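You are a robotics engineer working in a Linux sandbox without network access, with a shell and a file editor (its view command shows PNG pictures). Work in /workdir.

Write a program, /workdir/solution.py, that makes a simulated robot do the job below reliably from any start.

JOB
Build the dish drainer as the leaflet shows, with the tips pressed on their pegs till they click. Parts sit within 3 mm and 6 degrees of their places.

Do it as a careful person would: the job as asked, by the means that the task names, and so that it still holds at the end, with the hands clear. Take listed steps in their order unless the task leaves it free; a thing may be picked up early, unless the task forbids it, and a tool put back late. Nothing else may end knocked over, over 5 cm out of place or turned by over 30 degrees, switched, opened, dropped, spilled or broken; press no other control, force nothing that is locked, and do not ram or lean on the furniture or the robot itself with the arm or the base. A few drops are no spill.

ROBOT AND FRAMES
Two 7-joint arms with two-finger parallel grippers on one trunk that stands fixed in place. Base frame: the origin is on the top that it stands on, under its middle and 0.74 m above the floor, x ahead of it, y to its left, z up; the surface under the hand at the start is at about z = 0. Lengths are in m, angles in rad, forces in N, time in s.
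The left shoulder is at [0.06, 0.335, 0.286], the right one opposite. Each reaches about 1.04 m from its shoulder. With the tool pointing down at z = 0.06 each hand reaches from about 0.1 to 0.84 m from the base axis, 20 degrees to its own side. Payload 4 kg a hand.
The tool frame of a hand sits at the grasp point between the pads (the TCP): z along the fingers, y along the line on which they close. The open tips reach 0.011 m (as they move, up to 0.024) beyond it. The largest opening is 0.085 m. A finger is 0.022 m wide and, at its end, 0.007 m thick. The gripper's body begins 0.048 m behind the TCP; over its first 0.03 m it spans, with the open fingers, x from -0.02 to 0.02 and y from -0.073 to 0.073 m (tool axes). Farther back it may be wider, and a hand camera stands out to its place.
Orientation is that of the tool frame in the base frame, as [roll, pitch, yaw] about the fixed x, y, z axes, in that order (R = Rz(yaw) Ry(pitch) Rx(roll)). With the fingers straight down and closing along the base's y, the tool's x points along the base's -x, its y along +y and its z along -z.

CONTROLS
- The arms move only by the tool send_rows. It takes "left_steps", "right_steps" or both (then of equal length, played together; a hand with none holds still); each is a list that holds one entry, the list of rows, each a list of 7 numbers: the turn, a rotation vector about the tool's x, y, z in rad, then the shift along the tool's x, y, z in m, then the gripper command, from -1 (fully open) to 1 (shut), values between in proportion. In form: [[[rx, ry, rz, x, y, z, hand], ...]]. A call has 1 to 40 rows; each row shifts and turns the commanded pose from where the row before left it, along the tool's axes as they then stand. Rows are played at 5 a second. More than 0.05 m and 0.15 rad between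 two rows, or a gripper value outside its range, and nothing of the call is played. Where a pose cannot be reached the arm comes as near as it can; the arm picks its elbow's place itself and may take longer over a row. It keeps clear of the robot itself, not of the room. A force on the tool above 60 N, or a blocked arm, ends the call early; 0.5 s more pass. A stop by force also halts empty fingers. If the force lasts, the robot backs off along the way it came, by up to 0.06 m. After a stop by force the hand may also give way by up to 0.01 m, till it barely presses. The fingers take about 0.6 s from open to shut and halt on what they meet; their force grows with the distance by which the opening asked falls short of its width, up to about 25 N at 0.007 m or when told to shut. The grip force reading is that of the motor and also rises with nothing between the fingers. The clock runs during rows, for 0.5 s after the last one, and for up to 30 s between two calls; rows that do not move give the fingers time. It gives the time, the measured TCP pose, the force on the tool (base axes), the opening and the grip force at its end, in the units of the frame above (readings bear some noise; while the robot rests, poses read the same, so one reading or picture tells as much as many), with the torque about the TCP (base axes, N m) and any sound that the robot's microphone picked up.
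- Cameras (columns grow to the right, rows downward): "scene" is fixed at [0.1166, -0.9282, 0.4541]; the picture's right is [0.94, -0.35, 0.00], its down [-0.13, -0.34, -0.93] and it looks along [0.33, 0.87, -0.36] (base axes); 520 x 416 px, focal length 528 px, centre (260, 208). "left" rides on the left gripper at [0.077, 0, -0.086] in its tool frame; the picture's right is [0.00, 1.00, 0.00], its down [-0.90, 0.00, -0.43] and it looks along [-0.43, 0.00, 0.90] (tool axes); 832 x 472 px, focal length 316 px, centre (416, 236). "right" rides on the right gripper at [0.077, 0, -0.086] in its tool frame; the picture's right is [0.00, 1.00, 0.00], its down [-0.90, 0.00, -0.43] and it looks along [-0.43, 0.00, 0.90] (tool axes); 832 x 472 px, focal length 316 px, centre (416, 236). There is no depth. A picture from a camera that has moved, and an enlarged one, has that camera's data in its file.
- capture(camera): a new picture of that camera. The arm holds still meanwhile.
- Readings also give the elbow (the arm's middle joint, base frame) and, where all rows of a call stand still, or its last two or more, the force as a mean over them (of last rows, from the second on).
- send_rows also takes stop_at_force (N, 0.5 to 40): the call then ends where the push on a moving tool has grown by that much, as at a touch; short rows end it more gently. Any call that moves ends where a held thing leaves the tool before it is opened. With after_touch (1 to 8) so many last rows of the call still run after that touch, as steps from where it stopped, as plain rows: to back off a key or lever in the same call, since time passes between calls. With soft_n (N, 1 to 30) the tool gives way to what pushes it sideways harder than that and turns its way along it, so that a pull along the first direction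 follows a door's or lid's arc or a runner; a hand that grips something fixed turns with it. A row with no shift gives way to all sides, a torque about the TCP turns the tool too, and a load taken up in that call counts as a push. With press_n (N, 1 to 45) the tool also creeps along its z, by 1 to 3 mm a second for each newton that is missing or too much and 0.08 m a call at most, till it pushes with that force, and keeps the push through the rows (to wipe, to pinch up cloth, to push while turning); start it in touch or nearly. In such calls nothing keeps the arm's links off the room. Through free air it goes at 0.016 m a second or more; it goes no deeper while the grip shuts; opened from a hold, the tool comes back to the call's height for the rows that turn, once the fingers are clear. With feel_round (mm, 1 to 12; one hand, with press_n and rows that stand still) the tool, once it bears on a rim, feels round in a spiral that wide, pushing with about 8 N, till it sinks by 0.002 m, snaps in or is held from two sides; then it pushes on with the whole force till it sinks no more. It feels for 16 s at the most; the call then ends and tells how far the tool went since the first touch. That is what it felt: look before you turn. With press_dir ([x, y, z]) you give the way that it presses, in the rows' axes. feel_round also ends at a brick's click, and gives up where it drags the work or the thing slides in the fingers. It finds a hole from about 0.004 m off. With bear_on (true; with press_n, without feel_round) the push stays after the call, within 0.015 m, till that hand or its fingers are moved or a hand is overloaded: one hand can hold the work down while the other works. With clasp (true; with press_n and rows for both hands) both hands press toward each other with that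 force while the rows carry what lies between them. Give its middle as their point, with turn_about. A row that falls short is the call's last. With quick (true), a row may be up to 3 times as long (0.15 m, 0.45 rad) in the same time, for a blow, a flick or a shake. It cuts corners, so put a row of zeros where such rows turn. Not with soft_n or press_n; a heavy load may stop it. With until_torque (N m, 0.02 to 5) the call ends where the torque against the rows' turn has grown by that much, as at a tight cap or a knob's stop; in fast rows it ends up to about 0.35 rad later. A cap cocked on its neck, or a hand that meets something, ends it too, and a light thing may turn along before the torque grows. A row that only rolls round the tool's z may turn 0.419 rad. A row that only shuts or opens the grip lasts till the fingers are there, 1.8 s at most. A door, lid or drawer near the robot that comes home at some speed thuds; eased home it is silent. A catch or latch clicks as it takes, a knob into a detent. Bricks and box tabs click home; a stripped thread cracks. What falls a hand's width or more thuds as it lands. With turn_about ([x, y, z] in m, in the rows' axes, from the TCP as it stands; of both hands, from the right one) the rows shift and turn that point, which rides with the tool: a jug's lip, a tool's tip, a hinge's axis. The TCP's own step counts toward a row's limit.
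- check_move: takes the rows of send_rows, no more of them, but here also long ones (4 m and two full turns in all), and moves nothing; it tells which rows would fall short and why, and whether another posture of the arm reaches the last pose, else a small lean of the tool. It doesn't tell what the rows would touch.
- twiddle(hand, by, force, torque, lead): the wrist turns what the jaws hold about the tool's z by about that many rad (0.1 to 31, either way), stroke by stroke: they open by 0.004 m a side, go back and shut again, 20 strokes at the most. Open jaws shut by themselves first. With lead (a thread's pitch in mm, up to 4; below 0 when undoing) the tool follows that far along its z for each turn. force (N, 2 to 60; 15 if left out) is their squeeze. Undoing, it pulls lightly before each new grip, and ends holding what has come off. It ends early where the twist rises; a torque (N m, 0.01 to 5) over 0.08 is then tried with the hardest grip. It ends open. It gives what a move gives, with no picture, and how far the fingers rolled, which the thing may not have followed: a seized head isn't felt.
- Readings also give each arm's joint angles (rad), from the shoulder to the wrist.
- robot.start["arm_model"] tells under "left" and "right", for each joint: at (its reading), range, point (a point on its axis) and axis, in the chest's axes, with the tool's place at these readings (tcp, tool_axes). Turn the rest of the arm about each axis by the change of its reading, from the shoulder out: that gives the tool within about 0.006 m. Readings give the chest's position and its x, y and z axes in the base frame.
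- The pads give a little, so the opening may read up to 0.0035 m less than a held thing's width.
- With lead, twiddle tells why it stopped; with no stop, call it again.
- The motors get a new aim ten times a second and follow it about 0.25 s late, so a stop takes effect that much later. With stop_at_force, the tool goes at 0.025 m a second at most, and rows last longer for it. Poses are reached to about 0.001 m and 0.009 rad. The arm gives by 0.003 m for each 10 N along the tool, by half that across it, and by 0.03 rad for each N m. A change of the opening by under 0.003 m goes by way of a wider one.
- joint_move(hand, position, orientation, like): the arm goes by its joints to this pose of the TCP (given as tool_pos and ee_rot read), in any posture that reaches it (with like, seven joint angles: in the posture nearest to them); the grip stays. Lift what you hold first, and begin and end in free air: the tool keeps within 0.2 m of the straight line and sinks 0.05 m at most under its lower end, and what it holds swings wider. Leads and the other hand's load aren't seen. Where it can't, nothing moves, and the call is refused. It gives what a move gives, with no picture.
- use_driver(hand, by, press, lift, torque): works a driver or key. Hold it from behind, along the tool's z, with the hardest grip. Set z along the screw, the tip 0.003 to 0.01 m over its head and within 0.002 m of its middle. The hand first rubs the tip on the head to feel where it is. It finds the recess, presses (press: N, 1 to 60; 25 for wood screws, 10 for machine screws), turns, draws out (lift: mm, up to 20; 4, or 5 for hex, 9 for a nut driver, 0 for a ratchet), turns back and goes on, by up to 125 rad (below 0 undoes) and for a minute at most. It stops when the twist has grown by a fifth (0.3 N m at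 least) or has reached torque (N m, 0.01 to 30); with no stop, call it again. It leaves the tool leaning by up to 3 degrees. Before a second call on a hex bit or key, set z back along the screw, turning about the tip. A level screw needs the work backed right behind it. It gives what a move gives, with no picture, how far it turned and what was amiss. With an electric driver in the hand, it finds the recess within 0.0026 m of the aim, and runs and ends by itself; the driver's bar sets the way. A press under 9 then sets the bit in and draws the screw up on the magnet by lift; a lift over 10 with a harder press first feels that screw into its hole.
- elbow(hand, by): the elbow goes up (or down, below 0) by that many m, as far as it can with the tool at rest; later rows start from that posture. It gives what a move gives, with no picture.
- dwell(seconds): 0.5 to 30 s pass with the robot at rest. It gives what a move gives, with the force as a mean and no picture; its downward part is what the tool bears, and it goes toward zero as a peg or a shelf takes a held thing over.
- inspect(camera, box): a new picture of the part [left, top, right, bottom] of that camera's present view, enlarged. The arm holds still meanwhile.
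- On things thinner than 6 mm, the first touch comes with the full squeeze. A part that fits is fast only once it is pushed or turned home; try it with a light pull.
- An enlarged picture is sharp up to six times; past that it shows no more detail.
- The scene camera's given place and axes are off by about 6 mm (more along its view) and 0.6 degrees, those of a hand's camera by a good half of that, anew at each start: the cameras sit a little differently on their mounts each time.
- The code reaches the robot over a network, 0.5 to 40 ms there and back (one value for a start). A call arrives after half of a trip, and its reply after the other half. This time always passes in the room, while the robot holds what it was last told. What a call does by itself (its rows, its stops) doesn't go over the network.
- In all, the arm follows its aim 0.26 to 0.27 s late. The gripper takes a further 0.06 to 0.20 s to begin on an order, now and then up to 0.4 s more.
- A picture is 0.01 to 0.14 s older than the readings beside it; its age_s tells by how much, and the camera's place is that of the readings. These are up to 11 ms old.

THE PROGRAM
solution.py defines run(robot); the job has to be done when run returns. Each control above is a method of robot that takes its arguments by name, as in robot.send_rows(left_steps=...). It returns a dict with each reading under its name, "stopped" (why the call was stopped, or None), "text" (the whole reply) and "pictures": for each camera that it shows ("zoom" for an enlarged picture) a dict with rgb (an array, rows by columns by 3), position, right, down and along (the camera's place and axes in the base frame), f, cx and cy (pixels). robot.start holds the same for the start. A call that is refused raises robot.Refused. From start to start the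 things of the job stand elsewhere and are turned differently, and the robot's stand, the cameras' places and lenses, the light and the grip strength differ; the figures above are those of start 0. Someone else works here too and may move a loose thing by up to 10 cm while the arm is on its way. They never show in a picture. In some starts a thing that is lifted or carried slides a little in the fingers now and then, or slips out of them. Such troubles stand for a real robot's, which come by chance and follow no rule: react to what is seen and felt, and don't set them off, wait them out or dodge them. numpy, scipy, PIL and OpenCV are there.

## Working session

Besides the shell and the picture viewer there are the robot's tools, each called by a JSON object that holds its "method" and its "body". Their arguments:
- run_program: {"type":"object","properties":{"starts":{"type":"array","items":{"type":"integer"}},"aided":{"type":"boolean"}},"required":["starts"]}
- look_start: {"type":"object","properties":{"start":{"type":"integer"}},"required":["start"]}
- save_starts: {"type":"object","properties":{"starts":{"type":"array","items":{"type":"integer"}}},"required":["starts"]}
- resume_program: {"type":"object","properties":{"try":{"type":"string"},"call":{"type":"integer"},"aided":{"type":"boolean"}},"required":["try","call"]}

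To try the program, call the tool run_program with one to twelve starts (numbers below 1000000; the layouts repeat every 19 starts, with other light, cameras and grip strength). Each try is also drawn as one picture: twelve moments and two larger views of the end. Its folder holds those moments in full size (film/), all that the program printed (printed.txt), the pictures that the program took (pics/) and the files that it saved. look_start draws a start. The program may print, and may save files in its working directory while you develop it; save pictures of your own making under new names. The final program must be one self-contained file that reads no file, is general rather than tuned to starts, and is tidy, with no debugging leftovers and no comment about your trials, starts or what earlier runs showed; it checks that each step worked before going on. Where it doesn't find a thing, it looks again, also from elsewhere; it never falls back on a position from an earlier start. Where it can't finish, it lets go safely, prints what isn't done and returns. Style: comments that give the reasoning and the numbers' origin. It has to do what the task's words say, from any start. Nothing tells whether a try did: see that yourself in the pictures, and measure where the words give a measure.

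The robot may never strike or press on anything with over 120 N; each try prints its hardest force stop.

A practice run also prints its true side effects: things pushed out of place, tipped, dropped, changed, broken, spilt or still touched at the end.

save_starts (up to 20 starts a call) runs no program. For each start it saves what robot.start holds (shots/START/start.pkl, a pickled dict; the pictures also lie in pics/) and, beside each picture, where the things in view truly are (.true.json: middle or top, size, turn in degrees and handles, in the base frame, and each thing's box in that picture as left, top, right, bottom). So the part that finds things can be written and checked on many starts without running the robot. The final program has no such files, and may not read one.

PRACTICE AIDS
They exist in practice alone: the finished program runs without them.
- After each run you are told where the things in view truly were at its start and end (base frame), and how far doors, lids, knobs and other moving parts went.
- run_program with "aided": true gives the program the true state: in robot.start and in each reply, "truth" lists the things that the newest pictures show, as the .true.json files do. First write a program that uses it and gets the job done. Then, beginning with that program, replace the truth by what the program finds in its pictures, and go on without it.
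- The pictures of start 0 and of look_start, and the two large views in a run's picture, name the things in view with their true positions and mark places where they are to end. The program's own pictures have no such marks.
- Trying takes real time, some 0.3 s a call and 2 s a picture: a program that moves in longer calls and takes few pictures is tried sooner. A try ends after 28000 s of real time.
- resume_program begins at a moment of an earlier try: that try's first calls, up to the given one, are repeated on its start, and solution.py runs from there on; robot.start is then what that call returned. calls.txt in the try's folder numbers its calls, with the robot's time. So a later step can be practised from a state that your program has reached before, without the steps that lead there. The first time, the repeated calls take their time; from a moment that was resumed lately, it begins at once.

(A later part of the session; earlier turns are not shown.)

```bash
cd /workdir; cat dev/src/a_shapes.py dev/src/b_vision.py
```

```text
"""Builds the dish drainer in the order of its leaflet: rails, hoops, pegs, tips, cup, dividers.

Every thing has a model made of convex solids. Its pose is found by laying the model's outline
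on the edges in the hand cameras' pictures. The fits leave under 1 mm of play while a camera sits
some millimetres off its stated place, so each camera is first calibrated on the tray. Each part
is then looked at before it is gripped, measured in the fingers just above its seat, lowered with
a force stop, and looked at again once it is let go.
"""
import functools
import itertools

import cv2
import numpy as np
from scipy.ndimage import gaussian_filter1d, label, maximum_filter
from scipy.spatial import ConvexHull, KDTree
from scipy.spatial.transform import Rotation

MM = 0.001
DEG = np.pi / 180
UP = np.array([0.0, 0.0, 1.0])


class Trouble(Exception):
    """A step did not work; the text says what was seen or felt."""


class DeadEnd(Trouble):
    """All that could be thought of was tried, so more than one more go is of no use."""


# ---------------------------------------------------------------------------------------------
# Poses: 4 x 4 matrices, in metres
# ---------------------------------------------------------------------------------------------

def shift(x=0.0, y=0.0, z=0.0):
    pose = np.eye(4)
    pose[:3, 3] = x, y, z
    return pose


def turn(x=0.0, y=0.0, z=0.0):
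    """The pose that turns by this rotation vector."""
    pose = np.eye(4)
    pose[:3, :3] = Rotation.from_rotvec([x, y, z]).as_matrix()
    return pose


def inverse(pose):
    """Transposing instead would let rounding errors multiply as poses are updated."""
    return np.linalg.inv(pose)


def apply(pose, points):
    return np.asarray(points) @ pose[:3, :3].T + pose[:3, 3]


def step_of(pose):
    """Shift and rotation vector of a pose, as six numbers."""
    return np.r_[pose[:3, 3], Rotation.from_matrix(pose[:3, :3]).as_rotvec()]


def pose_of(step):
    return shift(*step[:3]) @ turn(*step[3:6])


def heading(pose):
    return np.arctan2(pose[1, 0], pose[0, 0])


def lean(pose):
    """Angle between the pose's z and the vertical."""
    return np.arccos(np.clip(pose[2, 2], -1, 1))


def distance(a, b):
    return np.linalg.norm(a[:3, 3] - b[:3, 3])


def angle_between(a, b):
    return np.arccos(np.clip(((a[:3, :3] * b[:3, :3]).sum() - 1) / 2, -1, 1))


def about(frame, change):
    """A change that is given in the axes of `frame`."""
    return frame @ change @ inverse(frame)


def wrap(angle):
    return (angle + np.pi) % (2 * np.pi) - np.pi


HAND_DOWN = turn(y=np.pi)


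# ---------------------------------------------------------------------------------------------
# Shapes. All sizes are in mm, measured in enlarged pictures from calibrated hand cameras.
# ---------------------------------------------------------------------------------------------

class Solid:
    """A convex piece of a thing. `look` names its colour; None is for a piece that is only in
    the way. A "hole" is a flat dark spot that faces along the thing's z, or down if at z = 0."""

    def __init__(self, points_mm, look=None):
        self.points = np.asarray(points_mm, float) * MM
        self.look = look
        self.stuff = look and look.split()[0]
        self.centre = (self.points.min(0) + self.points.max(0)) / 2
        self.radius = np.linalg.norm(self.points - self.centre, axis=1).max()

    def planes(self):
        return np.unique(ConvexHull(self.points).equations.round(7), axis=0)

    def surface(self):
        """Points all over the faces: 3 mm apart, and further on large pieces."""
        spacing = max(3 * MM, self.radius / 30)
        points = []
        for a, b, c in self.points[ConvexHull(self.points).simplices]:
            count = int(max(np.linalg.norm(side) for side in (b - a, c - a, c - b)) / spacing) + 1
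            u, v = np.mgrid[:count + 1, :count + 1].reshape(2, -1, 1) / count
            points.append((a + u * (b - a) + v * (c - a))[(u + v).ravel() <= 1])
        points = np.vstack(points)
        return points[np.unique((points / spacing).round(), axis=0, return_index=True)[1]]


def moved(shape, pose):
    return [Solid(apply(pose, solid.points) / MM, solid.look) for solid in shape]


def lathe(profile, x=0.0, y=0.0, sides=32):
    """Corners of a round piece; `profile` lists (radius, z)."""
    angles = np.arange(sides) * 2 * np.pi / sides
    return np.array([[x + r * np.cos(a), y + r * np.sin(a), z] for r, z in profile for a in angles])


def block(half_x, half_y, heights, x=0.0, y=0.0, rounding=0.0):
    """Corners of a box whose upright edges may be rounded."""
    rim = []
    for quarter, (sx, sy) in enumerate([(1, 1), (-1, 1), (-1, -1), (1, -1)]):
        for a in np.linspace(0, np.pi / 2, 5 if rounding else 1) + quarter * np.pi / 2:
            rim.append([x + sx * (half_x - rounding) + rounding * np.cos(a),
                        y + sy * (half_y - rounding) + rounding * np.sin(a)])
    return np.array([[px, py, z] for z in heights for px, py in rim])


def rod(start, end, radius, sides=16):
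    """Corners of a cylinder between two points (x, z) of the plane y = 0."""
    (x0, z0), (x1, z1) = start, end
    across = np.array([z0 - z1, 0, x1 - x0]) / np.hypot(x1 - x0, z1 - z0)
    angles = np.arange(sides) * 2 * np.pi / sides
    ring = radius * (np.outer(np.cos(angles), [0, 1, 0]) + np.outer(np.sin(angles), across))
    return np.vstack([ring + [x0, 0, z0], ring + [x1, 0, z1]])


# The tray's x runs from its hoop end to its cup end, as in the leaflet's view from above.
FLOOR = 8.5
RAIL_X, RAIL_Y, PIN_SPAN = -58, 50, 95
HOOP_PITCH = 36
HOOP_HEIGHT = {"low hoop": 70, "tall hoop": 105}
SOCKET_X, SOCKET_Y = 76, 62
CUP_X = 135
SLOT_Y = 21.3


def tray_shape():
    solids = [Solid(block(175, 100, (FLOOR - 0.5, FLOOR), rounding=14))]
    for s, t in itertools.product((-1, 1), repeat=2):
        pin = lathe([(4, FLOOR), (4, 26), (2, 29)], RAIL_X + s * PIN_SPAN, t * RAIL_Y, 20)
        solids.append(Solid(pin, "white"))
        solids.append(Solid(block(1.45, 11.9, (FLOOR, 20), CUP_X + s * 27.5, t * 40), "white"))
    for s in (-1, 1):
        solids.append(Solid(block(11.9, 1.45, (FLOOR, 20), CUP_X, s * 67.5), "white"))
        solids.append(Solid(block(161, 1.5, (0, 15.2), y=s * 98.4)))
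        solids.append(Solid(block(1.5, 86, (0, 15.2), x=s * 173.4)))
    for s in (-1, 0, 1):
        solids.append(Solid(lathe([(13.1, FLOOR), (13.1, 29.7)], SOCKET_X, s * SOCKET_Y), "white"))
    return solids


def rail_shape():
    holes = [(3.85, k * HOOP_PITCH) for k in range(-2, 3)] + [(4.65, s * PIN_SPAN) for s in (-1, 1)]
    return ([Solid(block(107, 10.9, (0, 22)), "wood")]
            + [Solid(lathe([(r, 22)], x, sides=24), "hole") for r, x in holes])


def hoop_shape(height, look):
    """6 mm wire with round-ended legs 100 mm apart, bends of 14 mm radius and a sleeve on top."""
    solids = [Solid(rod((-33, height), (33, height), 6.1, 24), look)]
    for s in (-1, 1):
        bend = [(s * (36 + 14 * np.cos(a)), height - 14 + 14 * np.sin(a))
                for a in np.linspace(0, np.pi / 2, 4)]
        solids.append(Solid(lathe([(1.2, 0.2), (2.4, 1.2), (3, 3), (3, 40)], s * 50, sides=16),
                            "steel end"))
        line = [(s * 50, 39)] + bend[:-1] + [(s * 32, height)]
        solids += [Solid(rod(a, b, 3), "steel") for a, b in zip(line, line[1:])]
    return solids


def cup_shape():
    """A floor and four walls, 3 mm thick."""
    corners = np.vstack([block(65, 25, (0, 79.5), rounding=6), block(62, 22, (0, 79.5))])
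    walls = [corners[s * corners[:, axis] >= inner] for axis, inner in enumerate((62, 22))
             for s in (-1, 1)]
    return ([Solid(wall, "cup") for wall in walls + [block(65, 25, (0, 3), rounding=6)]]
            + [Solid(block(62, 22, (79.5,), rounding=3), "hole")])


def leaflet_shape():
    """The card leans back along x and makes a wedge with its prop. Its white edge can be faint,
    so the dark picture of the drainer from above helps to know it."""
    slope = np.array([185, 0, 263]) / np.hypot(185, 263)
    card = [[x, y, z] for x, z in ((0, 2), (185, 265), (188, 263), (3, 0)) for y in (-212, 212)]
    picture = [up * slope + [0, y, 2] for up in (11, 75) for y in (-42, -162)]
    return [Solid(card, "cup"), Solid(picture, "hole"), Solid(card + [[193, -212, 0], [193, 212, 0]])]


SHAPES = {
    "tray": tray_shape(),
    # The rounded rim is no help in measuring the tray, but it is in finding it.
    "tray and rim": tray_shape() + [Solid(block(175, 100, (0, FLOOR), rounding=14), "dark")],
    "rail": rail_shape(),
    "low hoop": hoop_shape(HOOP_HEIGHT["low hoop"], "sleeve"),
    "tall hoop": hoop_shape(HOOP_HEIGHT["tall hoop"], "teal"),
    "peg": [Solid(lathe([(8, 0), (8, 36), (6, 40)]), "wood"),
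            Solid(lathe([(6, 30), (6, 97), (4.2, 100)]), "wood")],
    "tip": [Solid(lathe([(10.45, 0), (10.45, 15.3), (8, 20)], sides=40), "teal"),
            Solid(lathe([(6.5, 0)]), "hole")],
    "cup": cup_shape(),
    "divider": [Solid(block(21, 46, (-1.8, 1.8), y=46, rounding=4)[:, [0, 2, 1]], "teal")],
    "hoop holder": [Solid(block(68, 105, (0, 8)), "brown"), Solid(block(60, 92, (8, 30)))],
    "peg holder": [Solid(block(28, 110, (0, 8)), "brown"), Solid(block(14, 102, (8, 30)))],
    "leaflet": leaflet_shape(),
    # Left of the hoop holder stand someone else's bottles and a tap, up to 0.2 m high.
    "neighbour": [Solid(block(300, 120, (0, 220), y=640))],
}
ROUND_KINDS = ("peg", "tip")
ON_THE_TABLE = {"rail": 2, "cup": 1, "tip": 3}  # the parts that stand by themselves
# What each holder brings, on its floor of 8 mm. It is much easier to know with its parts in it.
SLOTS = {holder: [(kind, shift(0, (k - 2) * pitch * MM, 8 * MM)) for k, kind in enumerate(kinds)]
         for holder, pitch, kinds in (("hoop holder", 42, ["low hoop"] * 2 + ["tall hoop"] * 3),
                                      ("peg holder", 45, ["peg"] * 3 + ["divider"] * 2))}
SHAPES.update({"full " + holder: sum((moved(SHAPES[kind], pose) for kind, pose in slots),
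                                     SHAPES[holder]) for holder, slots in SLOTS.items()})


def finger_reach(opening):
    """How far the fingertips stand out past the TCP: they swing on links of 57 mm."""
    return (np.sqrt(57 ** 2 - (opening / MM / 2 - 5) ** 2) - 35.3) * MM


@functools.lru_cache(maxsize=None)
def finger_shape(opening_mm):
    """The two fingers with their links, and the palm, in the tool frame."""
    inner, end = opening_mm / 2, finger_reach(opening_mm * MM) / MM
    elbow = -66 - 0.28 * opening_mm
    outlines = [(11, [(inner, end), (inner + 7, end), (inner + 13, end - 7),
                      (inner + 13, end - 38), (inner, end - 38)]),
                (19.5, [(inner, end - 40), (inner + 13, end - 38), (20, -82), (6, -82)]),
                (14, [(inner + 10, end - 40), (inner + 30, end - 44), (68, elbow + 4),
                      (60, elbow - 6), (inner + 10, end - 54)])]
    solids = [Solid([[x, s * y, z] for x in (-half, half) for y, z in outline])
              for half, outline in outlines for s in (-1, 1)]
    palm = [[x, s * y, z] for s in (-1, 1) for w, y, z in ((16, 22, -50), (20, 42, -85))
            for x in (-w, w)]
    return solids + [Solid(palm)]


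# The rest of the hand: its body, the camera, the box opposite, the wrist's housing and the wrist.
HAND_SHAPE = [Solid(lathe([(40, -85), (40, -150)], sides=12)),
              Solid(block(22, 17, (-84, -118), x=78)),
              Solid(block(13, 17, (-82, -120), x=-43)),
              Solid(block(25, 46, (-142, -167), x=56)),
              Solid(lathe([(42, -150), (48, -340)], sides=12))]

# The feet of the two arms and the camera post between them, in the base frame.
ROBOT_SHAPE = [Solid(lathe([(50, 0), (50, 340)], x, y, 12))
               for x, y in ((60, 335), (0, 0), (60, -335))]


class Thing:
    """Something on the table, with its pose as last seen."""

    def __init__(self, kind, pose, shape=None):
        self.kind = kind
        self.pose = pose
        self.shape = shape or SHAPES[kind]
        self.holder = None  # while it stands in one

    def corners(self):
        return apply(self.pose, np.vstack([solid.points for solid in self.shape]))

    def surface(self):
        return apply(self.pose, np.vstack([solid.surface for solid in self.shape
                                           if solid.look != "hole"]))

    def middle(self):
        corners = self.corners()
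        return (corners.min(0) + corners.max(0)) / 2


# ---------------------------------------------------------------------------------------------
# Seeing
# ---------------------------------------------------------------------------------------------

# For each look, the mixes of red, green and blue that drop where one leaves such a thing. A drop
# in such a mix keeps its place under any colour cast. Between the fingers teal goes nearly black.
# Steel mirrors what is round it, so either way counts; a leg's end is only clear over its hole.
BRIGHT, DARK, WARM = np.array([(0.5, 0.4, 0.1), (-0.5, -0.5, 0.0), (1.0, 0.2, -0.8)])
EDGE_MIXES = {"white": [BRIGHT], "hole": [DARK], "dark": [DARK], "wood": [(0.8, 0.2, -1.0)],
              "teal": [(-1.0, 0.7, 0.3), 0.3 * DARK], "cup": [WARM, 0.4 * BRIGHT],
              "brown": [(0.3, -0.4, -0.6)], "sleeve": [BRIGHT, (1.5, 0, -1.5)],
              "steel": [BRIGHT, DARK], "steel end": [BRIGHT]}
WEAK_EDGE = 3.0  # grey levels a pixel; the cameras' grain stays below this after smoothing


class Lens:
    """How a hand camera differs from its stated place and focal length."""

    def __init__(self):
        self.offset = np.eye(4)
        self.scale = 1.0


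class View:
    """A picture from a hand camera, with the pose that the hand had."""

    def __init__(self, picture, lens, tool, opening):
        self.rgb = picture["rgb"].astype(np.float32)
        self.size = np.array(self.rgb.shape[1::-1])
        self.stated = stated_camera(picture)
        self.stated_focal = picture["f"]
        self.centre = np.array([picture["cx"], picture["cy"]]) - 0.5
        self.lens = lens
        self.tool = tool
        self.fingers = Thing("fingers", tool, finger_shape(round(opening / MM)))

    @property
    def camera(self):
        return self.stated @ self.lens.offset

    @property
    def focal(self):
        return self.stated_focal * self.lens.scale

    def project(self, points):
        """Pixels of points in the base frame. What is behind the camera lands far outside."""
        local = apply(inverse(self.camera), points)
        return local[..., :2] / np.maximum(local[..., 2:], 5 * MM) * self.focal + self.centre

    def shows(self, pixels, border=3):
        return ((pixels >= border) & (pixels <= self.size - 1 - border)).all(-1)

    def pixel_size(self, point):
        """The width in m that one pixel covers at this point."""
        return max(apply(inverse(self.camera), point)[2], 0.03) / self.focal

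    def colours(self, pixels):
        pixels = pixels.astype(np.float32)
        return cv2.remap(self.rgb, pixels[..., 0], pixels[..., 1], cv2.INTER_LINEAR,
                         borderMode=cv2.BORDER_REPLICATE)


def stated_camera(picture):
    left, _, right = np.linalg.svd(np.array([picture[k] for k in ("right", "down", "along")]).T)
    pose = shift(*picture["position"])
    pose[:3, :3] = left @ right
    return pose


class Shadow:
    """The convex patch that one solid covers in a view."""

    def __init__(self, view, solid, pose):
        self.solid, self.pose = solid, pose
        points = apply(pose, solid.points)
        pixels = view.project(points)
        order = cv2.convexHull(pixels.astype(np.float32), returnPoints=False).ravel()
        self.points, self.pixels = points[order], pixels[order]
        sides = np.roll(self.pixels, -1, 0) - self.pixels
        self.lengths = np.maximum(np.hypot(*sides.T), 1e-6)
        self.normals = np.c_[sides[:, 1], -sides[:, 0]] / self.lengths[:, None]
        self.low, self.high = self.pixels.min(0), self.pixels.max(0)

    def rim(self, spacing):
        """Points round the patch's rim, `spacing` pixels apart, and their outward normals."""
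        ends = np.r_[0, np.cumsum(self.lengths)]
        along = np.arange(spacing / 2, ends[-1], spacing)
        side = np.searchsorted(ends, along, "right") - 1
        part = ((along - ends[side]) / self.lengths[side])[:, None]
        points = self.points[side] * (1 - part) + np.roll(self.points, -1, 0)[side] * part
        return points, self.normals[side]

    def covers(self, pixels, margin):
        offsets = (self.pixels * self.normals).sum(1)
        return (pixels @ self.normals.T - offsets).max(1) < margin

    def in_front_of(self, eye, points):
        """Whether the rays from the eye enter this solid before they reach their points."""
        to_solid = inverse(self.pose)
        eye, points = apply(to_solid, eye), apply(to_solid, points)
        planes = self.solid.planes
        height = planes[:, :3] @ eye + planes[:, 3]
        facing = height > 0
        lengths = np.linalg.norm(points - eye, axis=1)
        rays = (points - eye) / lengths[:, None]
        entry = (height[facing] / np.maximum(-rays @ planes[facing, :3].T, 1e-9)).max(1, initial=0)
        # A ray that only grazes the solid passes it at its far end at the latest.
        return np.minimum(entry, (rays @ (self.solid.points - eye).T).max(1)) < lengths - 0.7 * MM


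def shadows(view, things):
    """The shadows of the things' solids, but for those that lie behind the camera."""
    to_camera = inverse(view.camera)
    return [Shadow(view, solid, thing.pose) for thing in things for solid in thing.shape
            if apply(to_camera @ thing.pose, solid.points)[:, 2].max() > 0]


def cover_of(view, thing, others):
    """The shadows of the fingers and of other things that come near this thing in a view."""
    pixels = view.project(thing.corners())
    margin = 0.015 / view.pixel_size(thing.middle())
    low, high = pixels.min(0) - margin, pixels.max(0) + margin
    near = []
    for other in others + [view.fingers]:
        pixels = view.project(other.corners())
        if other is not thing and (pixels.max(0) > low).all() and (pixels.min(0) < high).all():
            near += [s for s in shadows(view, [other]) if (s.high > low).all() and (s.low < high).all()]
    return near


def outline(view, thing, cover, spacing):
    """The edges of a thing that should show in a view, by look: {look: (points, normals)}.
    `cover` holds the shadows of what else is there."""
    eye = view.camera[:3, 3]
    own = shadows(view, [thing])
    blockers = [s for s in own + cover if s.solid.look != "hole"]
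    found = {}
    for shadow in own:
        look = shadow.solid.look
        if look is None or (shadow.high < 0).any() or (shadow.low > view.size).any():
            continue
        facing = thing.pose[:3, 2] * (1 if shadow.solid.centre[2] else -1)
        if look == "hole" and (eye - shadow.points[0]) @ facing < 0.02:
            continue
        points, normals = shadow.rim(spacing)
        pixels = view.project(points)
        seen = view.shows(pixels)
        for other in blockers:
            if other is shadow or (other.low > shadow.high + 3).any() \
                    or (other.high < shadow.low - 3).any():
                continue
            if other.solid.stuff == shadow.solid.stuff:  # no edge shows within one colour
                seen &= ~other.covers(pixels + 1.5 * normals, 0.5)
            elif not (look == "hole" and other in own):
                near = seen & other.covers(pixels, 2.5)
                if near.any():
                    seen[near] = ~other.in_front_of(eye, points[near])
        if seen.any():
            found.setdefault(look, []).append((points[seen], normals[seen]))
    return {look: tuple(np.vstack(part) for part in zip(*pieces)) for look, pieces in found.items()}


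def find_edges(view, look, pixels, normals, reach):
    """Offset along each normal of the best edge within `reach` pixels, and its strength."""
    steps = np.arange(-reach - 2, reach + 2.01, 0.5)
    lines = pixels[:, None] + normals[:, None] * steps[:, None]
    sideways = normals[:, None, ::-1] * [-1, 1]
    profile = sum(view.colours(lines + k * sideways) for k in (-1, 0, 1)) / 3
    slope = 2 * gaussian_filter1d(profile, 1.4, axis=1, order=1)
    slope = (-slope @ np.transpose(EDGE_MIXES[look])).max(2)
    peaks = np.zeros_like(slope)
    inner = slope[:, 1:-1]
    peaks[:, 1:-1] = np.where((inner >= slope[:, :-2]) & (inner > slope[:, 2:]), inner, 0)
    # The root keeps a strong edge further off from outvoting a fair one close by.
    best = (np.sqrt(np.maximum(peaks, 0)) * np.exp(-0.5 * (steps / reach) ** 2)).argmax(1)
    best, rows = best.clip(1, len(steps) - 2), np.arange(len(pixels))
    before, at, after = slope[rows, best - 1], slope[rows, best], slope[rows, best + 1]
    between = ((before - after) / np.minimum(before - 2 * at + after, -1e-6)).clip(-1, 1)
    return steps[best] + 0.25 * between, peaks[rows, best]


def measure(view, thing, cover, reach):
    """Compares a thing's outline with the picture. Gives the outline's points; for each, how far
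    (m, across the view) it should move, and along which direction in space; and whether an edge
    was found there at all."""
    size = view.pixel_size(thing.middle())
    camera = view.camera
    parts = [(np.zeros((0, 3)), np.zeros(0), np.zeros((0, 3)), np.zeros(0, bool))]
    spacing = np.clip(1.2 * MM / size, 2, 6)
    for look, (points, normals) in outline(view, thing, cover, spacing).items():
        pixels = view.project(points)
        offset, strength = find_edges(view, look, pixels, normals, max(2.0, reach / size))
        depth = apply(inverse(camera), points)[:, 2]
        slant = ((pixels - view.centre) * normals).sum(1) / view.focal
        parts.append((points, offset * depth / view.focal,
                      np.c_[normals, -slant] @ camera[:3, :3].T, strength > WEAK_EDGE))
    return [np.concatenate(column) for column in zip(*parts)]


def robust_step(slopes, wanted, noise, reach, drift, spread):
    """Least squares in which edges count little that stray by a good part of `reach`. `drift` is
    how far the unknowns are from what was believed before, `spread` how far they may well be."""
    step = np.zeros(len(spread))
    for _ in range(8):
        misfit = wanted - slopes @ step
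        scale = np.maximum(noise, 1.5 * np.median(np.abs(misfit)))
        tolerance = np.maximum(scale, 0.4 * reach)
        # Neighbouring edge points share their errors; some eight of them count as one.
        weight = 1 / (1 + (misfit / tolerance) ** 2) ** 2 / scale ** 2 / 8
        normal = slopes.T @ (slopes * weight[:, None]) + np.diag(spread ** -2.0)
        step = np.linalg.solve(normal, slopes.T @ (weight * wanted) - drift / spread ** 2)
    return step


def motion_slopes(frame, points, directions):
    """How a small shift and turn in `frame` moves the points along their directions."""
    local, along = apply(inverse(frame), points), directions @ frame[:3, :3]
    return np.c_[along, np.cross(local, along)]


def spread_of(x=0.0, y=0.0, z=0.0, roll=0.0, pitch=0.0, yaw=0.0):
    """Expected doubt about a pose, given in mm and degrees; what is left out is taken as known."""
    return np.maximum(np.r_[np.array([x, y, z]) * MM, np.array([roll, pitch, yaw]) * DEG], 1e-7)


def fit(thing, views, others, spread, reach=4 * MM, frame=None):
    """Moves a copy of the thing till its outline lies on the edges in the views. `spread` is in
    the axes of `frame` (the thing's own if left out). Gives the pose, the share of the outline
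    that has an edge on it, and the outline's visible length in m."""
    frame = thing.pose if frame is None else frame
    in_frame = inverse(frame) @ thing.pose
    trial = Thing(thing.kind, thing.pose, thing.shape)
    covers = [cover_of(view, thing, others) for view in views]
    sizes = [view.pixel_size(thing.middle()) for view in views]
    moved = np.eye(4)
    for share in (1, 1, 0.6, 0.35, 0.2, 0.1, 0.1):
        results = [measure(view, trial, cover, reach * share) for view, cover in zip(views, covers)]
        pixel = np.concatenate([np.full(len(r[0]), size) for r, size in zip(results, sizes)])
        points, wanted, directions, found = [np.concatenate(c) for c in zip(*results)]
        length = np.clip(1.2 * MM, 2 * pixel, 6 * pixel)
        if found.sum() < 8:
            return thing.pose, 0.0, length.sum()
        slopes = motion_slopes(frame @ moved, points, directions)
        noise = np.maximum(0.6 * pixel[found], 0.12 * MM)
        step = robust_step(slopes[found], wanted[found], noise, reach * share, step_of(moved),
                           spread)
        moved = moved @ pose_of(step)
        trial.pose = frame @ moved @ in_frame
    on_edge = found & (np.abs(wanted - slopes @ step) < np.maximum(pixel, 0.4 * MM))
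    return trial.pose, (on_edge @ length) / length.sum(), length.sum()


def best_fit(kind, poses, views, others, spread, pivot):
    """Fits from several poses and keeps the fit with the most outline on edges. The first pose is
    the likeliest, so another must be clearly better. `spread` is in the axes of `pivot`, which
    rides on the thing."""
    results = [fit(Thing(kind, pose), views, others, spread, frame=pose @ pivot) for pose in poses]
    worth = np.array([(share - 0.4) * length for _, share, length in results])
    worth[0] += 0.04 * results[0][2]
    return results[worth.argmax()]


def calibrate(lens, tray, views, others):
    """Finds the camera's true mount and focal length, and the tray's pose, as those with which
    the tray fits all views at once. Gives the share of the outline that then lies on edges."""
    # The mount is off by about 4 mm (more along the view) and 0.4 degrees, the lens by 0.5 %.
    spread = np.r_[spread_of(20, 20, 0.5, yaw=5), spread_of(5, 5, 8, 0.6, 0.6, 0.6), 0.008]
    first = tray.pose
    for reach in np.array([8, 8, 5, 3, 2, 1, 0.7, 0.7]) * MM:
        rows = []
        for view in views:
            cover = cover_of(view, tray, others)
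            points, wanted, directions, found = measure(view, tray, cover, reach)
            camera = view.camera
            across = (apply(inverse(camera), points) * (directions @ camera[:3, :3]))[:, :2].sum(1)
            slopes = np.c_[motion_slopes(tray.pose, points, directions),
                           -motion_slopes(camera, points, directions), across]
            rows.append((slopes, wanted, found, np.full(len(found), view.pixel_size(tray.middle()))))
        slopes, wanted, found, pixel = [np.concatenate(column) for column in zip(*rows)]
        if found.sum() < 100:
            return 0.0
        drift = np.r_[step_of(inverse(first) @ tray.pose), step_of(lens.offset), lens.scale - 1]
        step = robust_step(slopes[found], wanted[found], 0.5 * pixel[found], reach, drift, spread)
        tray.pose = tray.pose @ pose_of(step[:6])
        lens.offset = lens.offset @ pose_of(step[6:12])
        lens.scale *= 1 + step[12]
    return np.mean(found & (np.abs(wanted - slopes @ step) < np.maximum(pixel, 0.4 * MM)))
```

```bash
cd /workdir; cat dev/src/c_find.py dev/src/d_motion.py
```

```text
# ---------------------------------------------------------------------------------------------
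# Finding things that rest on a level face, by trying their outlines everywhere
# ---------------------------------------------------------------------------------------------

BEARINGS, SLANTS, SLANT_STEP = 16, 6, 12 * DEG  # the directions from which outlines are kept
EDGE_WAYS = 16
# Ratios of colours don't change with light and shade. For each look, the mix of the logarithms of
# red, green and blue that drops by about 1 where one leaves it. Bare wire is too faint to search.
LIGHTER, DARKER = (0.6, 0.6, 0.3), (-0.4, -0.4, -0.2)
LOG_MIXES = {"teal": [(-1.4, 1.4, 0)], "wood": [(0.2, 2.0, -2.0)], "white": [LIGHTER],
             "brown": [(2.4, -2.4, 0), DARKER], "cup": [(6, 0, -6), LIGHTER], "hole": [DARKER],
             "sleeve": [LIGHTER, (4, 0, -4)], "dark": [(-0.6, -0.6, -0.6)]}
LOOKS = list(LOG_MIXES)
# The ranges of log(red / green) and log(green / blue) that a look has under any of the casts.
PALE = ((-0.15, 0.22), (-0.12, 0.3))
HUES = {"teal": ((-9, -0.27), (-0.2, 9)), "wood": ((-0.05, 0.36), (0.27, 9)),
        "brown": ((0.05, 9), (-9, 9)), "white": PALE, "sleeve": PALE, "cup": PALE}
UNSEEN = 255
SURE, LIKELY = 0.65, 0.42  # clarities: chance finds stay under the one, true ones over the other


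def has_hue(look, logarithms):
    ratios = -np.diff(logarithms, axis=-1)
    low, high = np.transpose(HUES.get(look, ((-9, 9), (-9, 9))))
    return ((ratios > low) & (ratios < high)).all(-1)


def logarithms_of(view):
    """The 15 grey levels that are added keep the grain of dark spots from counting."""
    return np.log(cv2.GaussianBlur(view.rgb, (0, 0), 0.9) + 15)


def resting(kind, pose):
    """The thing, turned as in `pose`, resting on z = 0 with its middle over the origin."""
    thing = Thing(kind, pose, [solid for solid in SHAPES[kind] if solid.look])
    return shift(*-thing.middle()[:2], -thing.corners()[:, 2].min()) @ pose


@functools.lru_cache(maxsize=None)
def outlines_of(kind, roll, pitch):
    """A resting thing's pose and its outline from every direction: its points, their outward
    normals and their looks, each indexed by direction and point."""
    thing = Thing(kind, resting(kind, turn(roll * DEG, pitch * DEG)),
                  [solid for solid in SHAPES[kind] if solid.look])
    middle = thing.middle()
    focal = 60 / np.linalg.norm(thing.corners() - middle, axis=1).max()
    count = 80 if kind.startswith("full") else 40
    table = []
    for slant, bearing in itertools.product(range(SLANTS), range(BEARINGS)):
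        eye = (shift(*middle) @ turn(z=2 * np.pi * bearing / BEARINGS) @ turn(y=slant * SLANT_STEP)
               @ shift(z=0.6) @ HAND_DOWN)
        picture = dict(zip(("right", "down", "along", "position"), eye[:3].T),
                       rgb=np.zeros((200, 200, 3)), f=0.6 * focal, cx=100, cy=100)
        found = outline(View(picture, Lens(), eye, 0), thing, [], 2)
        rows = np.vstack([np.c_[points, normals @ eye[:3, :2].T, [LOOKS.index(look)] * len(points)]
                          for look, (points, normals) in found.items() if look in LOOKS])
        table.append(rows[np.linspace(0, len(rows) - 1, count).astype(int)])
    table = np.array(table, np.float32)
    return thing.pose, table[..., :3], table[..., 3:6], table[..., 6].astype(int)


def painted(view, patches, values, border):
    """A picture in which each shadow, widened by `border` pixels, has its value; the greater
    value wins."""
    picture = np.zeros(view.rgb.shape[:2], np.float32)
    for value, shadow in sorted(zip(values, patches), key=lambda entry: entry[0]):
        cv2.fillConvexPoly(picture, shadow.pixels.clip(-2e4, 2e4).astype(np.int32), float(value))
    return cv2.dilate(picture, np.ones((2 * border + 1,) * 2, np.uint8))


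def edge_maps(view, looks, slack, cover):
    """For each look and each way that an edge can face: how clear (0 to 100) such an edge is
    within `slack` pixels, at half the picture's size. What `cover` hides is UNSEEN."""
    width, height = view.size // 2
    halved = np.s_[:2 * height:2, :2 * width:2]
    maps = np.zeros((len(LOOKS), EDGE_WAYS, height, width), np.uint8)
    patch = np.ones((2 * slack + 1, 2 * slack + 1), np.uint8)
    logarithms = logarithms_of(view)
    for look, mix in [(look, mix) for look in looks for mix in LOG_MIXES[LOOKS[look]]]:
        level = logarithms @ np.float32(mix)
        slope, way = cv2.cartToPolar(*[cv2.Sobel(level, -1, *axis, scale=-1 / 8)
                                       for axis in ((1, 0), (0, 1))])
        clear = (100 * np.clip((slope - 0.05) / 0.12, 0, 1)).astype(np.uint8)
        clear *= cv2.dilate(np.uint8(has_hue(LOOKS[look], logarithms)), np.ones((3, 3), np.uint8))
        way = (way * (EDGE_WAYS / (2 * np.pi))).astype(np.uint8) % EDGE_WAYS
        for k in range(EDGE_WAYS):
            facing = (way == k) | (way == (k - 1) % EDGE_WAYS)
            maps[look, k] = np.maximum(maps[look, k], cv2.dilate(clear * facing, patch)[halved])
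    hidden = painted(view, shadows(view, cover + [view.fingers]), itertools.repeat(1), 2)[halved]
    hidden[[0, -1]] = hidden[:, [0, -1]] = 1
    maps[looks] |= np.uint8(hidden * UNSEEN)
    return maps


def likely_poses(kind, views, cover, area, floor=0.0, tipped=(0, 0)):
    """Tries a thing, tipped by these degrees about its x and y, at all places and turns in an
    area (two corners). Yields the poses at which its outline finds most edges, the best first."""
    rest, points, normals, looks = outlines_of(kind, *tipped)
    radius = np.hypot(points[..., 0], points[..., 1]).max()
    step = 4 * MM + radius / 30
    count = 1 if kind in ROUND_KINDS else int(np.ceil(2 * radius / step))
    symmetric = kind in ("rail", "cup", "tip") and not any(tipped)
    yaws = np.arange(count if symmetric else 2 * count) * np.pi / count
    grid = np.mgrid[area[0][0]:area[1][0]:step, area[0][1]:area[1][1]:step]
    places = np.c_[grid.reshape(2, -1).T, np.full(grid[0].size, floor)]
    middles = places + points[..., 2].mean() * UP
    clear, seen = np.zeros((2, len(yaws), len(places)), np.float32)
    for view in views:
        inside = np.flatnonzero(view.shows(view.project(middles), -40))
        if not len(inside):
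            continue
        camera = view.camera
        slack = round(0.8 * step / view.pixel_size(middles[inside].mean(0)))
        maps = edge_maps(view, np.unique(looks), max(slack, 2), cover)
        rays = camera[:3, 3] - middles[inside]
        slants = np.arctan2(np.hypot(rays[:, 0], rays[:, 1]), rays[:, 2]) / SLANT_STEP
        slants = slants.round().clip(0, SLANTS - 1).astype(int)
        origins = apply(inverse(camera), places[inside]).astype(np.float32)
        for k, yaw in enumerate(yaws):
            bearings = (np.arctan2(rays[:, 1], rays[:, 0]) - yaw) * BEARINGS / (2 * np.pi)
            which = slants * BEARINGS + bearings.round().astype(int) % BEARINGS
            to_camera = (turn(z=-yaw) @ camera)[:3, :3].astype(np.float32)
            facing = normals @ to_camera
            ways = np.arctan2(facing[..., 1], facing[..., 0]) * EDGE_WAYS / (2 * np.pi)
            x, y, z = [(points @ to_camera[:, axis])[which] + origins[:, axis, None]
                       for axis in range(3)]
            scale = np.float32(view.focal / 2) / np.maximum(z, 0.01)
            column, row = [np.int32((along * scale + np.float32(centre / 2 + 0.5)).clip(0, size - 1))
                           for along, centre, size in zip((x, y), view.centre, view.size // 2)]
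            layer = np.int32(looks * EDGE_WAYS + ways.round().astype(int) % EDGE_WAYS)
            values = maps.ravel()[(layer[which] * maps.shape[2] + row) * maps.shape[3] + column]
            unseen = (values == UNSEEN).sum(1)
            clear[k, inside] += values.sum(1) - UNSEEN * unseen
            seen[k, inside] += looks.shape[1] - unseen
    # Half an outline's worth of doubt keeps a pose that is nearly all hidden from winning.
    scores = (clear / 100 / (seen + looks.shape[1] / 2)).reshape(len(yaws), *grid[0].shape)
    peaks = np.flatnonzero(scores == maximum_filter(scores, (3, 5, 5), mode="wrap"))
    for peak in peaks[np.argsort(-scores.ravel()[peaks])]:
        k, place = divmod(peak, len(places))
        yield shift(*places[place]) @ turn(z=yaws[k]) @ rest


def clarity(thing, views, others):
    """How well the colours drop across the thing's outline: 1 at best, 0 by chance. What is
    hidden of the outline counts a little against it."""
    total, seen, whole = 0.0, 10, 0
    for view in views:
        gap = max(1.7, 0.7 * MM / view.pixel_size(thing.middle()))
        whole += sum(len(points) for look, (points, _) in outline(view, thing, [], gap).items()
                     if look in LOG_MIXES)
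        cover = cover_of(view, thing, others)
        for look, (points, normals) in outline(view, thing, cover, gap).items():
            if look in LOG_MIXES:
                sides = view.project(points)[:, None] + normals[:, None] * [[-gap], [gap]]
                inside, outside = np.log(view.colours(sides) + 15).swapaxes(0, 1)
                drop = ((inside - outside) @ np.transpose(LOG_MIXES[look])).max(1)
                drop = np.clip(drop / 0.4, -1, has_hue(look, inside))
                # The short ends of a long thing are all that tells where it is along its length.
                rarity = (normals @ np.linalg.inv(normals.T @ normals / len(normals)
                                                  + 0.1 * np.eye(2)) * normals).sum(1)
                total += drop @ rarity / rarity.mean()
                seen += len(drop)
    return total / max(seen, 0.6 * whole)


def open_views(thing, views):
    """The three nearest views in which the fingers don't hide the thing's middle."""
    middle = thing.middle()[None]
    free = [view for view in views if view.shows(view.project(middle), 10)[0] and not any(
        shadow.covers(view.project(middle), 0)[0] for shadow in shadows(view, [view.fingers]))]
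    return sorted(free, key=lambda view: np.linalg.norm(view.camera[:3, 3] - middle))[:3]


def refit(thing, views, others, doubt_mm):
    """Fits a thing that rests as it is believed to, and gives its clarity then. Hoops and
    dividers may lean a little in their slots."""
    views = open_views(thing, views) or views
    sway = 3 if thing.kind.endswith(("hoop", "divider")) and lean(thing.pose) < 0.2 else 0
    spin = 0 if thing.kind in ROUND_KINDS and abs(thing.pose[2, 2]) > 0.9 else doubt_mm
    foot = shift(*thing.middle()[:2], thing.corners()[:, 2].min()) @ turn(z=heading(thing.pose))
    thing.pose = fit(thing, views, others, spread_of(doubt_mm, doubt_mm, 0.3, sway, 0, spin),
                     doubt_mm * MM, foot)[0]
    return clarity(thing, views, others)


def is_gone(thing, views, others, least=1.0):
    """Whether the views show that a thing is not at its pose. For one that is, the share of its
    outline on edges and its clarity add up to over 1.1. Under 25 mm of outline tell nothing."""
    others = [other for other in others if other is not thing]
    pose, share, length = fit(thing, views, others, spread_of(1.5, 1.5, 0.5, 1, 1, 1))
    seen = Thing(thing.kind, pose)
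    value = share + clarity(seen, views, others)
    note('    there?', pp(inverse(thing.pose) @ pose), share, value - share, length, views[0].number, '!!' if value < 1.1 else '')  # LOG
    return length > 0.025 and (value < least or np.linalg.norm(seen.middle() - thing.middle()) > 4 * MM)


def overlaps(thing, others):
    """Whether a tenth of the thing's core would be inside the table or other things."""
    points = apply(thing.pose, np.vstack([0.6 * solid.surface + 0.4 * solid.centre
                                          for solid in thing.shape if solid.look != "hole"]))
    inside = points[:, 2] < -MM
    for other in others:
        local = apply(inverse(other.pose), points)
        for solid in other.shape:
            if solid.look != "hole" and (np.abs(local - solid.centre) < solid.radius).all(1).any():
                inside |= (local @ solid.planes[:, :3].T + solid.planes[:, 3]).max(1) < 0
    return inside.mean() > 0.1


def find_upright(kind, count, views, others, area, least=LIKELY):
    """Up to `count` things of a kind on the table, besides the others that are known."""
    found = []
    for pose in itertools.islice(likely_poses(kind, views, others, area), 2 * count + 3):
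        thing = Thing(kind, pose)
        if not overlaps(thing, [other for value, other in found if value > SURE]):
            found.append((refit(thing, views, others, 7), thing))
    chosen = []
    for value, thing in sorted(found, key=lambda entry: -entry[0]):
        if not overlaps(thing, others + chosen): thing.value = value  # LOG
        if len(chosen) < count and value > least and not overlaps(thing, others + chosen):
            chosen.append(thing)
    note('  found', kind, *['(%d %d %d | %d %d %d) %.2f' % (*pp(t.pose), t.value) for _, t in sorted(found, key=lambda entry: -entry[0]) if hasattr(t, 'value')][:count + 1])  # LOG
    return chosen


def area_round(point, margin):
    return point[:2] - margin, point[:2] + margin


# ---------------------------------------------------------------------------------------------
# Finding a part that may lie any way: where the views agree on its colour
# ---------------------------------------------------------------------------------------------

VOXEL = 3 * MM
# The coloured body of each part: its look, its thickness in mm, and a frame in its middle with
# the z along its length.
BODIES = {"rail": ("wood", 22, shift(z=11 * MM) @ turn(y=np.pi / 2)),
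          "low hoop": ("sleeve", 12, shift(z=70 * MM) @ turn(y=np.pi / 2)),
          "tall hoop": ("teal", 12, shift(z=105 * MM) @ turn(y=np.pi / 2)),
          "peg": ("wood", 12, shift(z=46 * MM)), "tip": ("teal", 20, shift(z=10 * MM)),
          "divider": ("teal", 0, shift(z=46 * MM)), "cup": ("cup", 50, shift(z=40 * MM))}


def disc(width):
    return cv2.getStructuringElement(cv2.MORPH_ELLIPSE, (int(width) | 1,) * 2)


def colour_votes(view, kind, known, pixel):
    """For each pixel: whether it shows the part's colour where no known thing does, and the
    height over which the part can't be on that ray."""
    look, thickness, _ = BODIES[kind]
    logarithms = logarithms_of(view)
    coloured = has_hue(look, logarithms)
    if look == "sleeve":  # the table is pale too, but a sleeve stands out as lighter and warmer
        level = logarithms @ np.float32([3, 0, -2])
        coloured &= cv2.morphologyEx(level, cv2.MORPH_TOPHAT, disc(0.03 / pixel)) > 0.17
    patches = [s for s in shadows(view, known + [view.fingers]) if s.solid.look != "hole"]
    alike = [s for s in patches if HUES.get(s.solid.look) == HUES[look]]
    alike += shadows(view, [thing for thing in known if thing.kind in ("leaflet", "robot")])
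    explained = painted(view, alike, itertools.repeat(1), round(2.5 * MM / pixel)) > 0
    fresh = cv2.morphologyEx(np.uint8(coloured & ~explained), cv2.MORPH_OPEN,
< truncated lines 262-282 >
...s)), flags=cv2.INTER_NEAREST | cv2.WARP_INVERSE_MAP)
            votes[k] += warp(fresh)
            vetoes[k] += warp(tops, borderValue=1) < height
    labels, _ = label(votes >= 2 + 2 * vetoes, np.ones((3, 3, 3)))
    z, y, x = np.nonzero(labels)
    points, weights = np.c_[xs[x], ys[y], heights[z]], votes[z, y, x] ** 2.0
    labels = labels[z, y, x]
    support = np.bincount(labels, weights)
    return [(points[labels == k], weights[labels == k]) for k in np.argsort(-support)[:4]
            if support[k] > 60]


def poses_in_blob(kind, points, weights):
    """The poses of a part that put its body along a blob."""
    middle = np.average(points, 0, weights)
    if kind == "tip":
        turns = [np.eye(4), HAND_DOWN] + [turn(z=k * np.pi / 4) @ turn(y=np.pi / 2) for k in range(8)]
    else:
        axis = np.linalg.eigh(np.cov(points.T, aweights=weights))[1][:, -1]
        along = turn(z=np.arctan2(axis[1], axis[0])) @ turn(y=np.arccos(axis[2]))
        if kind == "peg":
            turns = [along, along @ HAND_DOWN]
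        else:  # a hoop's legs may point any way round its sleeve; the others are alike half round
            spins = np.arange(0, 360 if kind.endswith("hoop") else 180, 15) * DEG
            turns = [along @ turn(z=spin) for spin in spins]
    return [shift(*middle) @ pose @ inverse(BODIES[kind][2]) for pose in turns]


def guesses(kind, views, known, area):
    """Where a missing part may be, the likeliest place first: for each, a list of poses. The cup
    is too much like the table for blobs, but it always comes to rest on one of its flat faces."""
    if kind != "cup":
        return [poses_in_blob(kind, *blob) for blob in blobs(kind, views, known, area)]
    tall = [thing for thing in known if thing.kind != "tray"]
    things = [Thing(kind, pose) for tipped in ((0, 0), (90, 0), (180, 0), (0, 90))
              for floor in (0, 0.02)
              for pose in itertools.islice(likely_poses(kind, views, tall, area, floor, tipped), 2)]
    things.sort(key=lambda thing: -refit(thing, views, known, 7))
    return [[other.pose for other in things if np.linalg.norm(other.middle() - thing.middle()) < 0.05]
            for thing in things[:4]]


def settle_on(kind, poses, views, known):
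    """Fits a part freely from these poses. Gives how well the best fit shows (0 to 1), and it."""
    body = BODIES[kind][2]
    spread = spread_of(4, 4, 8, 12, 12, 0 if kind in ROUND_KINDS else 10)
    solid = [thing for thing in known if not thing.kind.endswith("holder")]
    poses = [pose for pose in poses if Thing(kind, pose).corners()[:, 2].min() > -0.025] or poses
    for _ in range(2):
        pose, share, _ = best_fit(kind, poses, views, known, spread, body)
        # A blob's middle is off where a part of it is hidden.
        poses = [pose @ about(body, shift(z=along * MM)) for along in (0, -8, 8, -18, 18)]
    thing = Thing(kind, pose)
    note('    settle', kind, pp(pose), share, clarity(thing, views, known), 'low', thing.corners()[:, 2].min() * 1000, overlaps(thing, solid), [v.number for v in views])  # LOG
    value = 0 if overlaps(thing, solid) else (share + clarity(thing, views, known)) / 2
    thing.pose = shift(z=max(-thing.corners()[:, 2].min(), 0)) @ pose
    return value, thing
# ---------------------------------------------------------------------------------------------
# Moving
# ---------------------------------------------------------------------------------------------

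UPPER_ARM, FOREARM, WRIST_TO_TCP = 0.421, 0.314, 0.310  # from the robot's arm model
# From shoulder to wrist it is 0.243 m at the elbow's end stop and 0.735 m with the arm straight.
LEAST_SPAN, MOST_SPAN = 0.255, 0.72
FULL_OPENING = 0.085
ROWS_A_CALL = 40
STILL = [0.0] * 6


def tool_pose(position, yaw, tilt=(0.0, 0.0)):
    """The tool pointing down, turned by `yaw`, then tilted by a level rotation vector."""
    return shift(*position) @ turn(*tilt) @ turn(z=yaw) @ HAND_DOWN


def yaw_and_tilt(pose):
    x, y, z = pose[:3, 2]
    tilt = np.array([y, -x]) * np.arctan2(np.hypot(x, y), -z) / max(np.hypot(x, y), 1e-9)
    return heading(turn(*-tilt) @ pose @ HAND_DOWN), tilt


def raised(pose, by):
    return shift(z=by) @ pose


def backed(pose, by):
    """The tool's pose drawn back along its fingers."""
    return pose @ shift(z=-by)


def straight(start, goal, stride, angle_stride=0.1):
    """Poses along the straight way from start to goal, without the start."""
    step = step_of(inverse(start) @ goal)
    count = int(np.ceil(max(np.linalg.norm(step[:3]) / stride,
                            np.linalg.norm(step[3:]) / angle_stride, 1e-6)))
    return [start @ pose_of(step * (k + 1) / count) for k in range(count)]


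class Arm:
    """One arm with its gripper and camera. `state` is shared and holds the newest readings."""

    def __init__(self, robot, state, side):
        self.robot, self.state, self.side = robot, state, side
        self.sign = 1 if side == "left" else -1
        chest = np.array(robot.start["chest position"])
        self.shoulder = chest + robot.start["arm_model"][side]["point"][1]
        self.grip_order = -1.0
        self.heard = ""
        self.lens = Lens()
        self.mount = None
        self.full_view = robot.start["pictures"][side]
        self.failed = []  # poses that the arm fell short of, or where it met something

    def call(self, control, **arguments):
        try:
            return getattr(self.robot, control)(**arguments)
        except self.robot.Refused as refusal:
            raise Trouble(f"{control} was refused: {refusal}") from refusal

    # Readings

    def read(self, name):
        return np.array(self.state[f"{self.side}_{name}"])

    @property
    def pose(self):
        pose = shift(*self.read("tool_pos"))
        pose[:3, :3] = Rotation.from_euler("xyz", self.read("ee_rot")).as_matrix()
        return pose

    @property
    def opening(self):
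        return float(self.read("opening"))

    def hand(self):
        return Thing("hand", self.pose, finger_shape(round(self.opening / MM)) + HAND_SHAPE)

    # Posture. With the elbow up the wrist lies in the upright plane through the shoulder, and the
    # last joint reads pi - winding: how far the hand is turned from facing its own shoulder.

    def wrist(self, pose):
        return pose[:3, 3] - WRIST_TO_TCP * pose[:3, 2] - self.shoulder

    def polar(self, pose):
        """Distance and bearing of the wrist from the shoulder's axis, and the winding."""
        x, y, _ = self.wrist(pose)
        bearing = np.arctan2(y, x)
        return np.hypot(x, y), bearing, self.sign * (yaw_and_tilt(pose)[0] - bearing) % (2 * np.pi)

    def posture(self, pose):
        """Joint angles of the elbow-up posture for a pose, or None if it is out of reach."""
        radius, bearing, winding = self.polar(pose)
        height = self.wrist(pose)[2]
        span = np.hypot(radius, height)
        if not LEAST_SPAN < span < MOST_SPAN or radius < 0.15:
            return None
        elbow = np.arccos((span ** 2 - UPPER_ARM ** 2 - FOREARM ** 2) / (2 * UPPER_ARM * FOREARM))
        shoulder = (np.pi / 2 - np.arctan2(height, radius)
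                    - np.arctan2(FOREARM * np.sin(elbow), UPPER_ARM + FOREARM * np.cos(elbow)))
        fingers = pose[:3, 2] @ (turn(z=bearing) @ turn(y=shoulder + elbow))[:3, :3]
        # To tilt the hand sideways the forearm rolls, and the last joint has to make up for that.
        roll = np.arctan2(fingers[1], max(fingers[0], 0.25))
        return [-self.sign * bearing, shoulder, 0.0, elbow, self.sign * roll,
                np.arccos(np.clip(fingers[2], -1, 1)), np.pi - winding - self.sign * roll]

    def can_take(self, pose):
        """Whether the pose leaves the wrist's joints (ends at 2.04 and 3.05 rad) some room."""
        joints = self.posture(pose)
        return joints is not None and joints[5] < 1.9 and abs(joints[6]) < 2.6

    def has_strayed(self):
        """After slanted poses the elbow may be left far to one side, or the forearm rolled over."""
        joints = np.abs(self.read("joint angles"))
        return joints[2] > 1.5 or joints[4] > 1.7

    def within_reach(self, pose):
        """The pose, shifted toward the shoulder or away from it as far as the elbow needs."""
        x, y, z = self.wrist(pose)
        least, most = [np.sqrt(max(span ** 2 - z ** 2, 0.16 ** 2))
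                       for span in (LEAST_SPAN + MM, MOST_SPAN - MM)]
        stretch = np.clip(np.hypot(x, y), least, most) / np.hypot(x, y) - 1
        return shift(stretch * x, stretch * y) @ pose

    def swing(self, start, goal):
        """Poses from start to goal that go round the shoulder and keep off the wrist's stop."""
        ends = [np.r_[self.polar(pose), pose[2, 3], yaw_and_tilt(pose)[1]] for pose in (start, goal)]
        if abs(wrap(ends[0][2])) < 0.7:  # near its stop only the joint tells the winding
            wound = np.pi - self.read("joint angles")[6]
            ends[0][2] = wound + wrap(ends[0][2] - wound)

        def between(share):
            radius, bearing, winding, height, *tilt = ends[0] + (ends[1] - ends[0]) * share
            pose = tool_pose([0, 0, height], bearing + self.sign * winding, tilt)
            wrist = self.shoulder[:2] + radius * np.array([np.cos(bearing), np.sin(bearing)])
            pose[:2, 3] = wrist + WRIST_TO_TCP * pose[:2, 2]
            return self.within_reach(pose)

        coarse = [between(share) for share in np.linspace(0, 1, 9)]
        steps = np.array([step_of(inverse(a) @ b) for a, b in zip(coarse, coarse[1:])])
        rows = 8 * max(np.linalg.norm(steps[:, :3], axis=1).max() / 0.045,
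                       np.linalg.norm(steps[:, 3:], axis=1).max() / 0.135)
        # Easing in and out spares the grip; the middle rows are then 1.25 times the mean.
        shares = np.linspace(0, 1, int(rows * 1.25) + 2)[1:]
        return [between(0.5 * s + 0.5 * s * s * (3 - 2 * s)) for s in shares]

    # Rows

    def rows(self, poses, longest=(0.049, 0.148)):
        rows, last = [], self.pose
        for goal in poses:
            for pose in straight(last, goal, *longest):
                step = step_of(inverse(last) @ pose)
                rows.append([float(v) for v in (*step[3:], *step[:3], self.grip_order)])
                last = pose
        return rows

    def reaches(self, poses):
        """Whether the robot says that it can follow these poses from where it is."""
        some = poses[::-int(np.ceil(len(poses) / ROWS_A_CALL))][::-1]
        reply = self.call("check_move", **{f"{self.side}_steps": [self.rows(some, (1, 4))]})
        if "fall short" in reply["text"]: note('    check_move !!', reply["text"][:200])  # LOG
        return "fall short" not in reply["text"]

    def send(self, rows, **options):
        """Plays rows; gives why they were stopped, or None."""
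        for first in range(0, len(rows), ROWS_A_CALL):
            steps = {f"{self.side}_steps": [rows[first:first + ROWS_A_CALL]]}
            reply = self.call("send_rows", **steps, **options)
            self.state.update(reply)
            self.heard += str(reply.get("heard") or "")
            if reply.get("heard"): note('    heard', reply["heard"])  # LOG
            if reply["stopped"] and "as was asked" not in reply["stopped"] and "amount asked" not in reply["stopped"]: note('    STOPPED', reply["stopped"][:100])  # LOG
            if reply["stopped"]:
                return reply["stopped"]
        return None

    def follow(self, poses):
        return self.send(self.rows(poses) + [STILL + [self.grip_order]])

    def settle(self, goal, point=(0, 0, 0), within=0.5 * MM, tries=3):
        """Corrects till `point` (tool frame) is where the goal has it. The arm's aim moves in
        steps of about 1 mm and half a degree, so the turn is put right first, then the point."""
        for attempt in range(tries):
            pose = self.pose
            if attempt == 0 and angle_between(pose, goal) > 0.4 * DEG:
                self.follow(straight(pose, goal, 0.01, 0.05))
                continue
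            miss = apply(goal, point) - apply(pose, point)
            if np.abs(miss * [1, 1, 0.5]).max() < within:
                break
            self.follow(straight(pose, shift(*miss) @ pose, 0.01))

    def feel(self, by, force, stride=3 * MM):
        """Shifts the tool till it meets `force` newtons; tells whether it did. The arm stops a
        row late, so a short `stride` makes the touch gentle."""
        goal = shift(*by) @ self.pose
        return self.send(self.rows(straight(self.pose, goal, stride)), stop_at_force=force)

    def press(self, force, rows, **options):
        """Bears down with `force` newtons for so many rows."""
        self.send([STILL + [self.grip_order]] * rows, press_n=force,
                  press_dir=(-self.pose[2, :3]).tolist(), **options)

    def twist(self, torque):
        """Turns about the vertical by up to 3 degrees, till it meets this torque."""
        pose = self.pose
        poses = [about(shift(*pose[:3, 3]), turn(z=k * 0.25 * DEG)) @ pose for k in range(1, 13)]
        self.send(self.rows(poses), until_torque=torque)

    def set_opening(self, width):
        self.grip_order = float(np.clip(1 - 2 * width / FULL_OPENING, -1, 1))
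        self.send([STILL + [self.grip_order]] * 2)

    def unfold(self, goal):
        """Goes by the joints to the elbow-up posture of a pose, from whatever posture."""
        angles = Rotation.from_matrix(goal[:3, :3]).as_euler("xyz")
        self.state.update(self.call(
            "joint_move", hand=self.side, position=goal[:3, 3].tolist(),
            orientation=angles.tolist(), like=[float(angle) for angle in self.posture(goal)]))

    # Pictures

    def look(self, points=None):
        """A new view; with points (base frame), enlarged to show just these."""
        picture = None
        if points is not None:
            local = apply(inverse(self.pose @ self.mount @ self.lens.offset), points)
            pixels = (local[:, :2] / np.maximum(local[:, 2:], 0.02) * self.full_view["f"]
                      + [self.full_view["cx"], self.full_view["cy"]])
            size = np.array(self.full_view["rgb"].shape[1::-1])
            low, high = pixels.min(0).clip(0, size), pixels.max(0).clip(0, size)
            half = np.maximum((high - low) / 2 + 8, size / 10)  # five times at the most
            if (half < 0.42 * size).all():
                middle = np.clip((low + high) / 2, half, size - half)
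                box = [int(v) for v in (*(middle - half), *(middle + half))]
                picture = self.call("inspect", camera=self.side, box=box)["pictures"]["zoom"]
        if picture is None:
            picture = self.call("capture", camera=self.side)["pictures"][self.side]
        if self.mount is None:
            self.mount = inverse(self.pose) @ stated_camera(picture)
        return View(picture, self.lens, stated_camera(picture) @ inverse(self.mount), self.opening)
```

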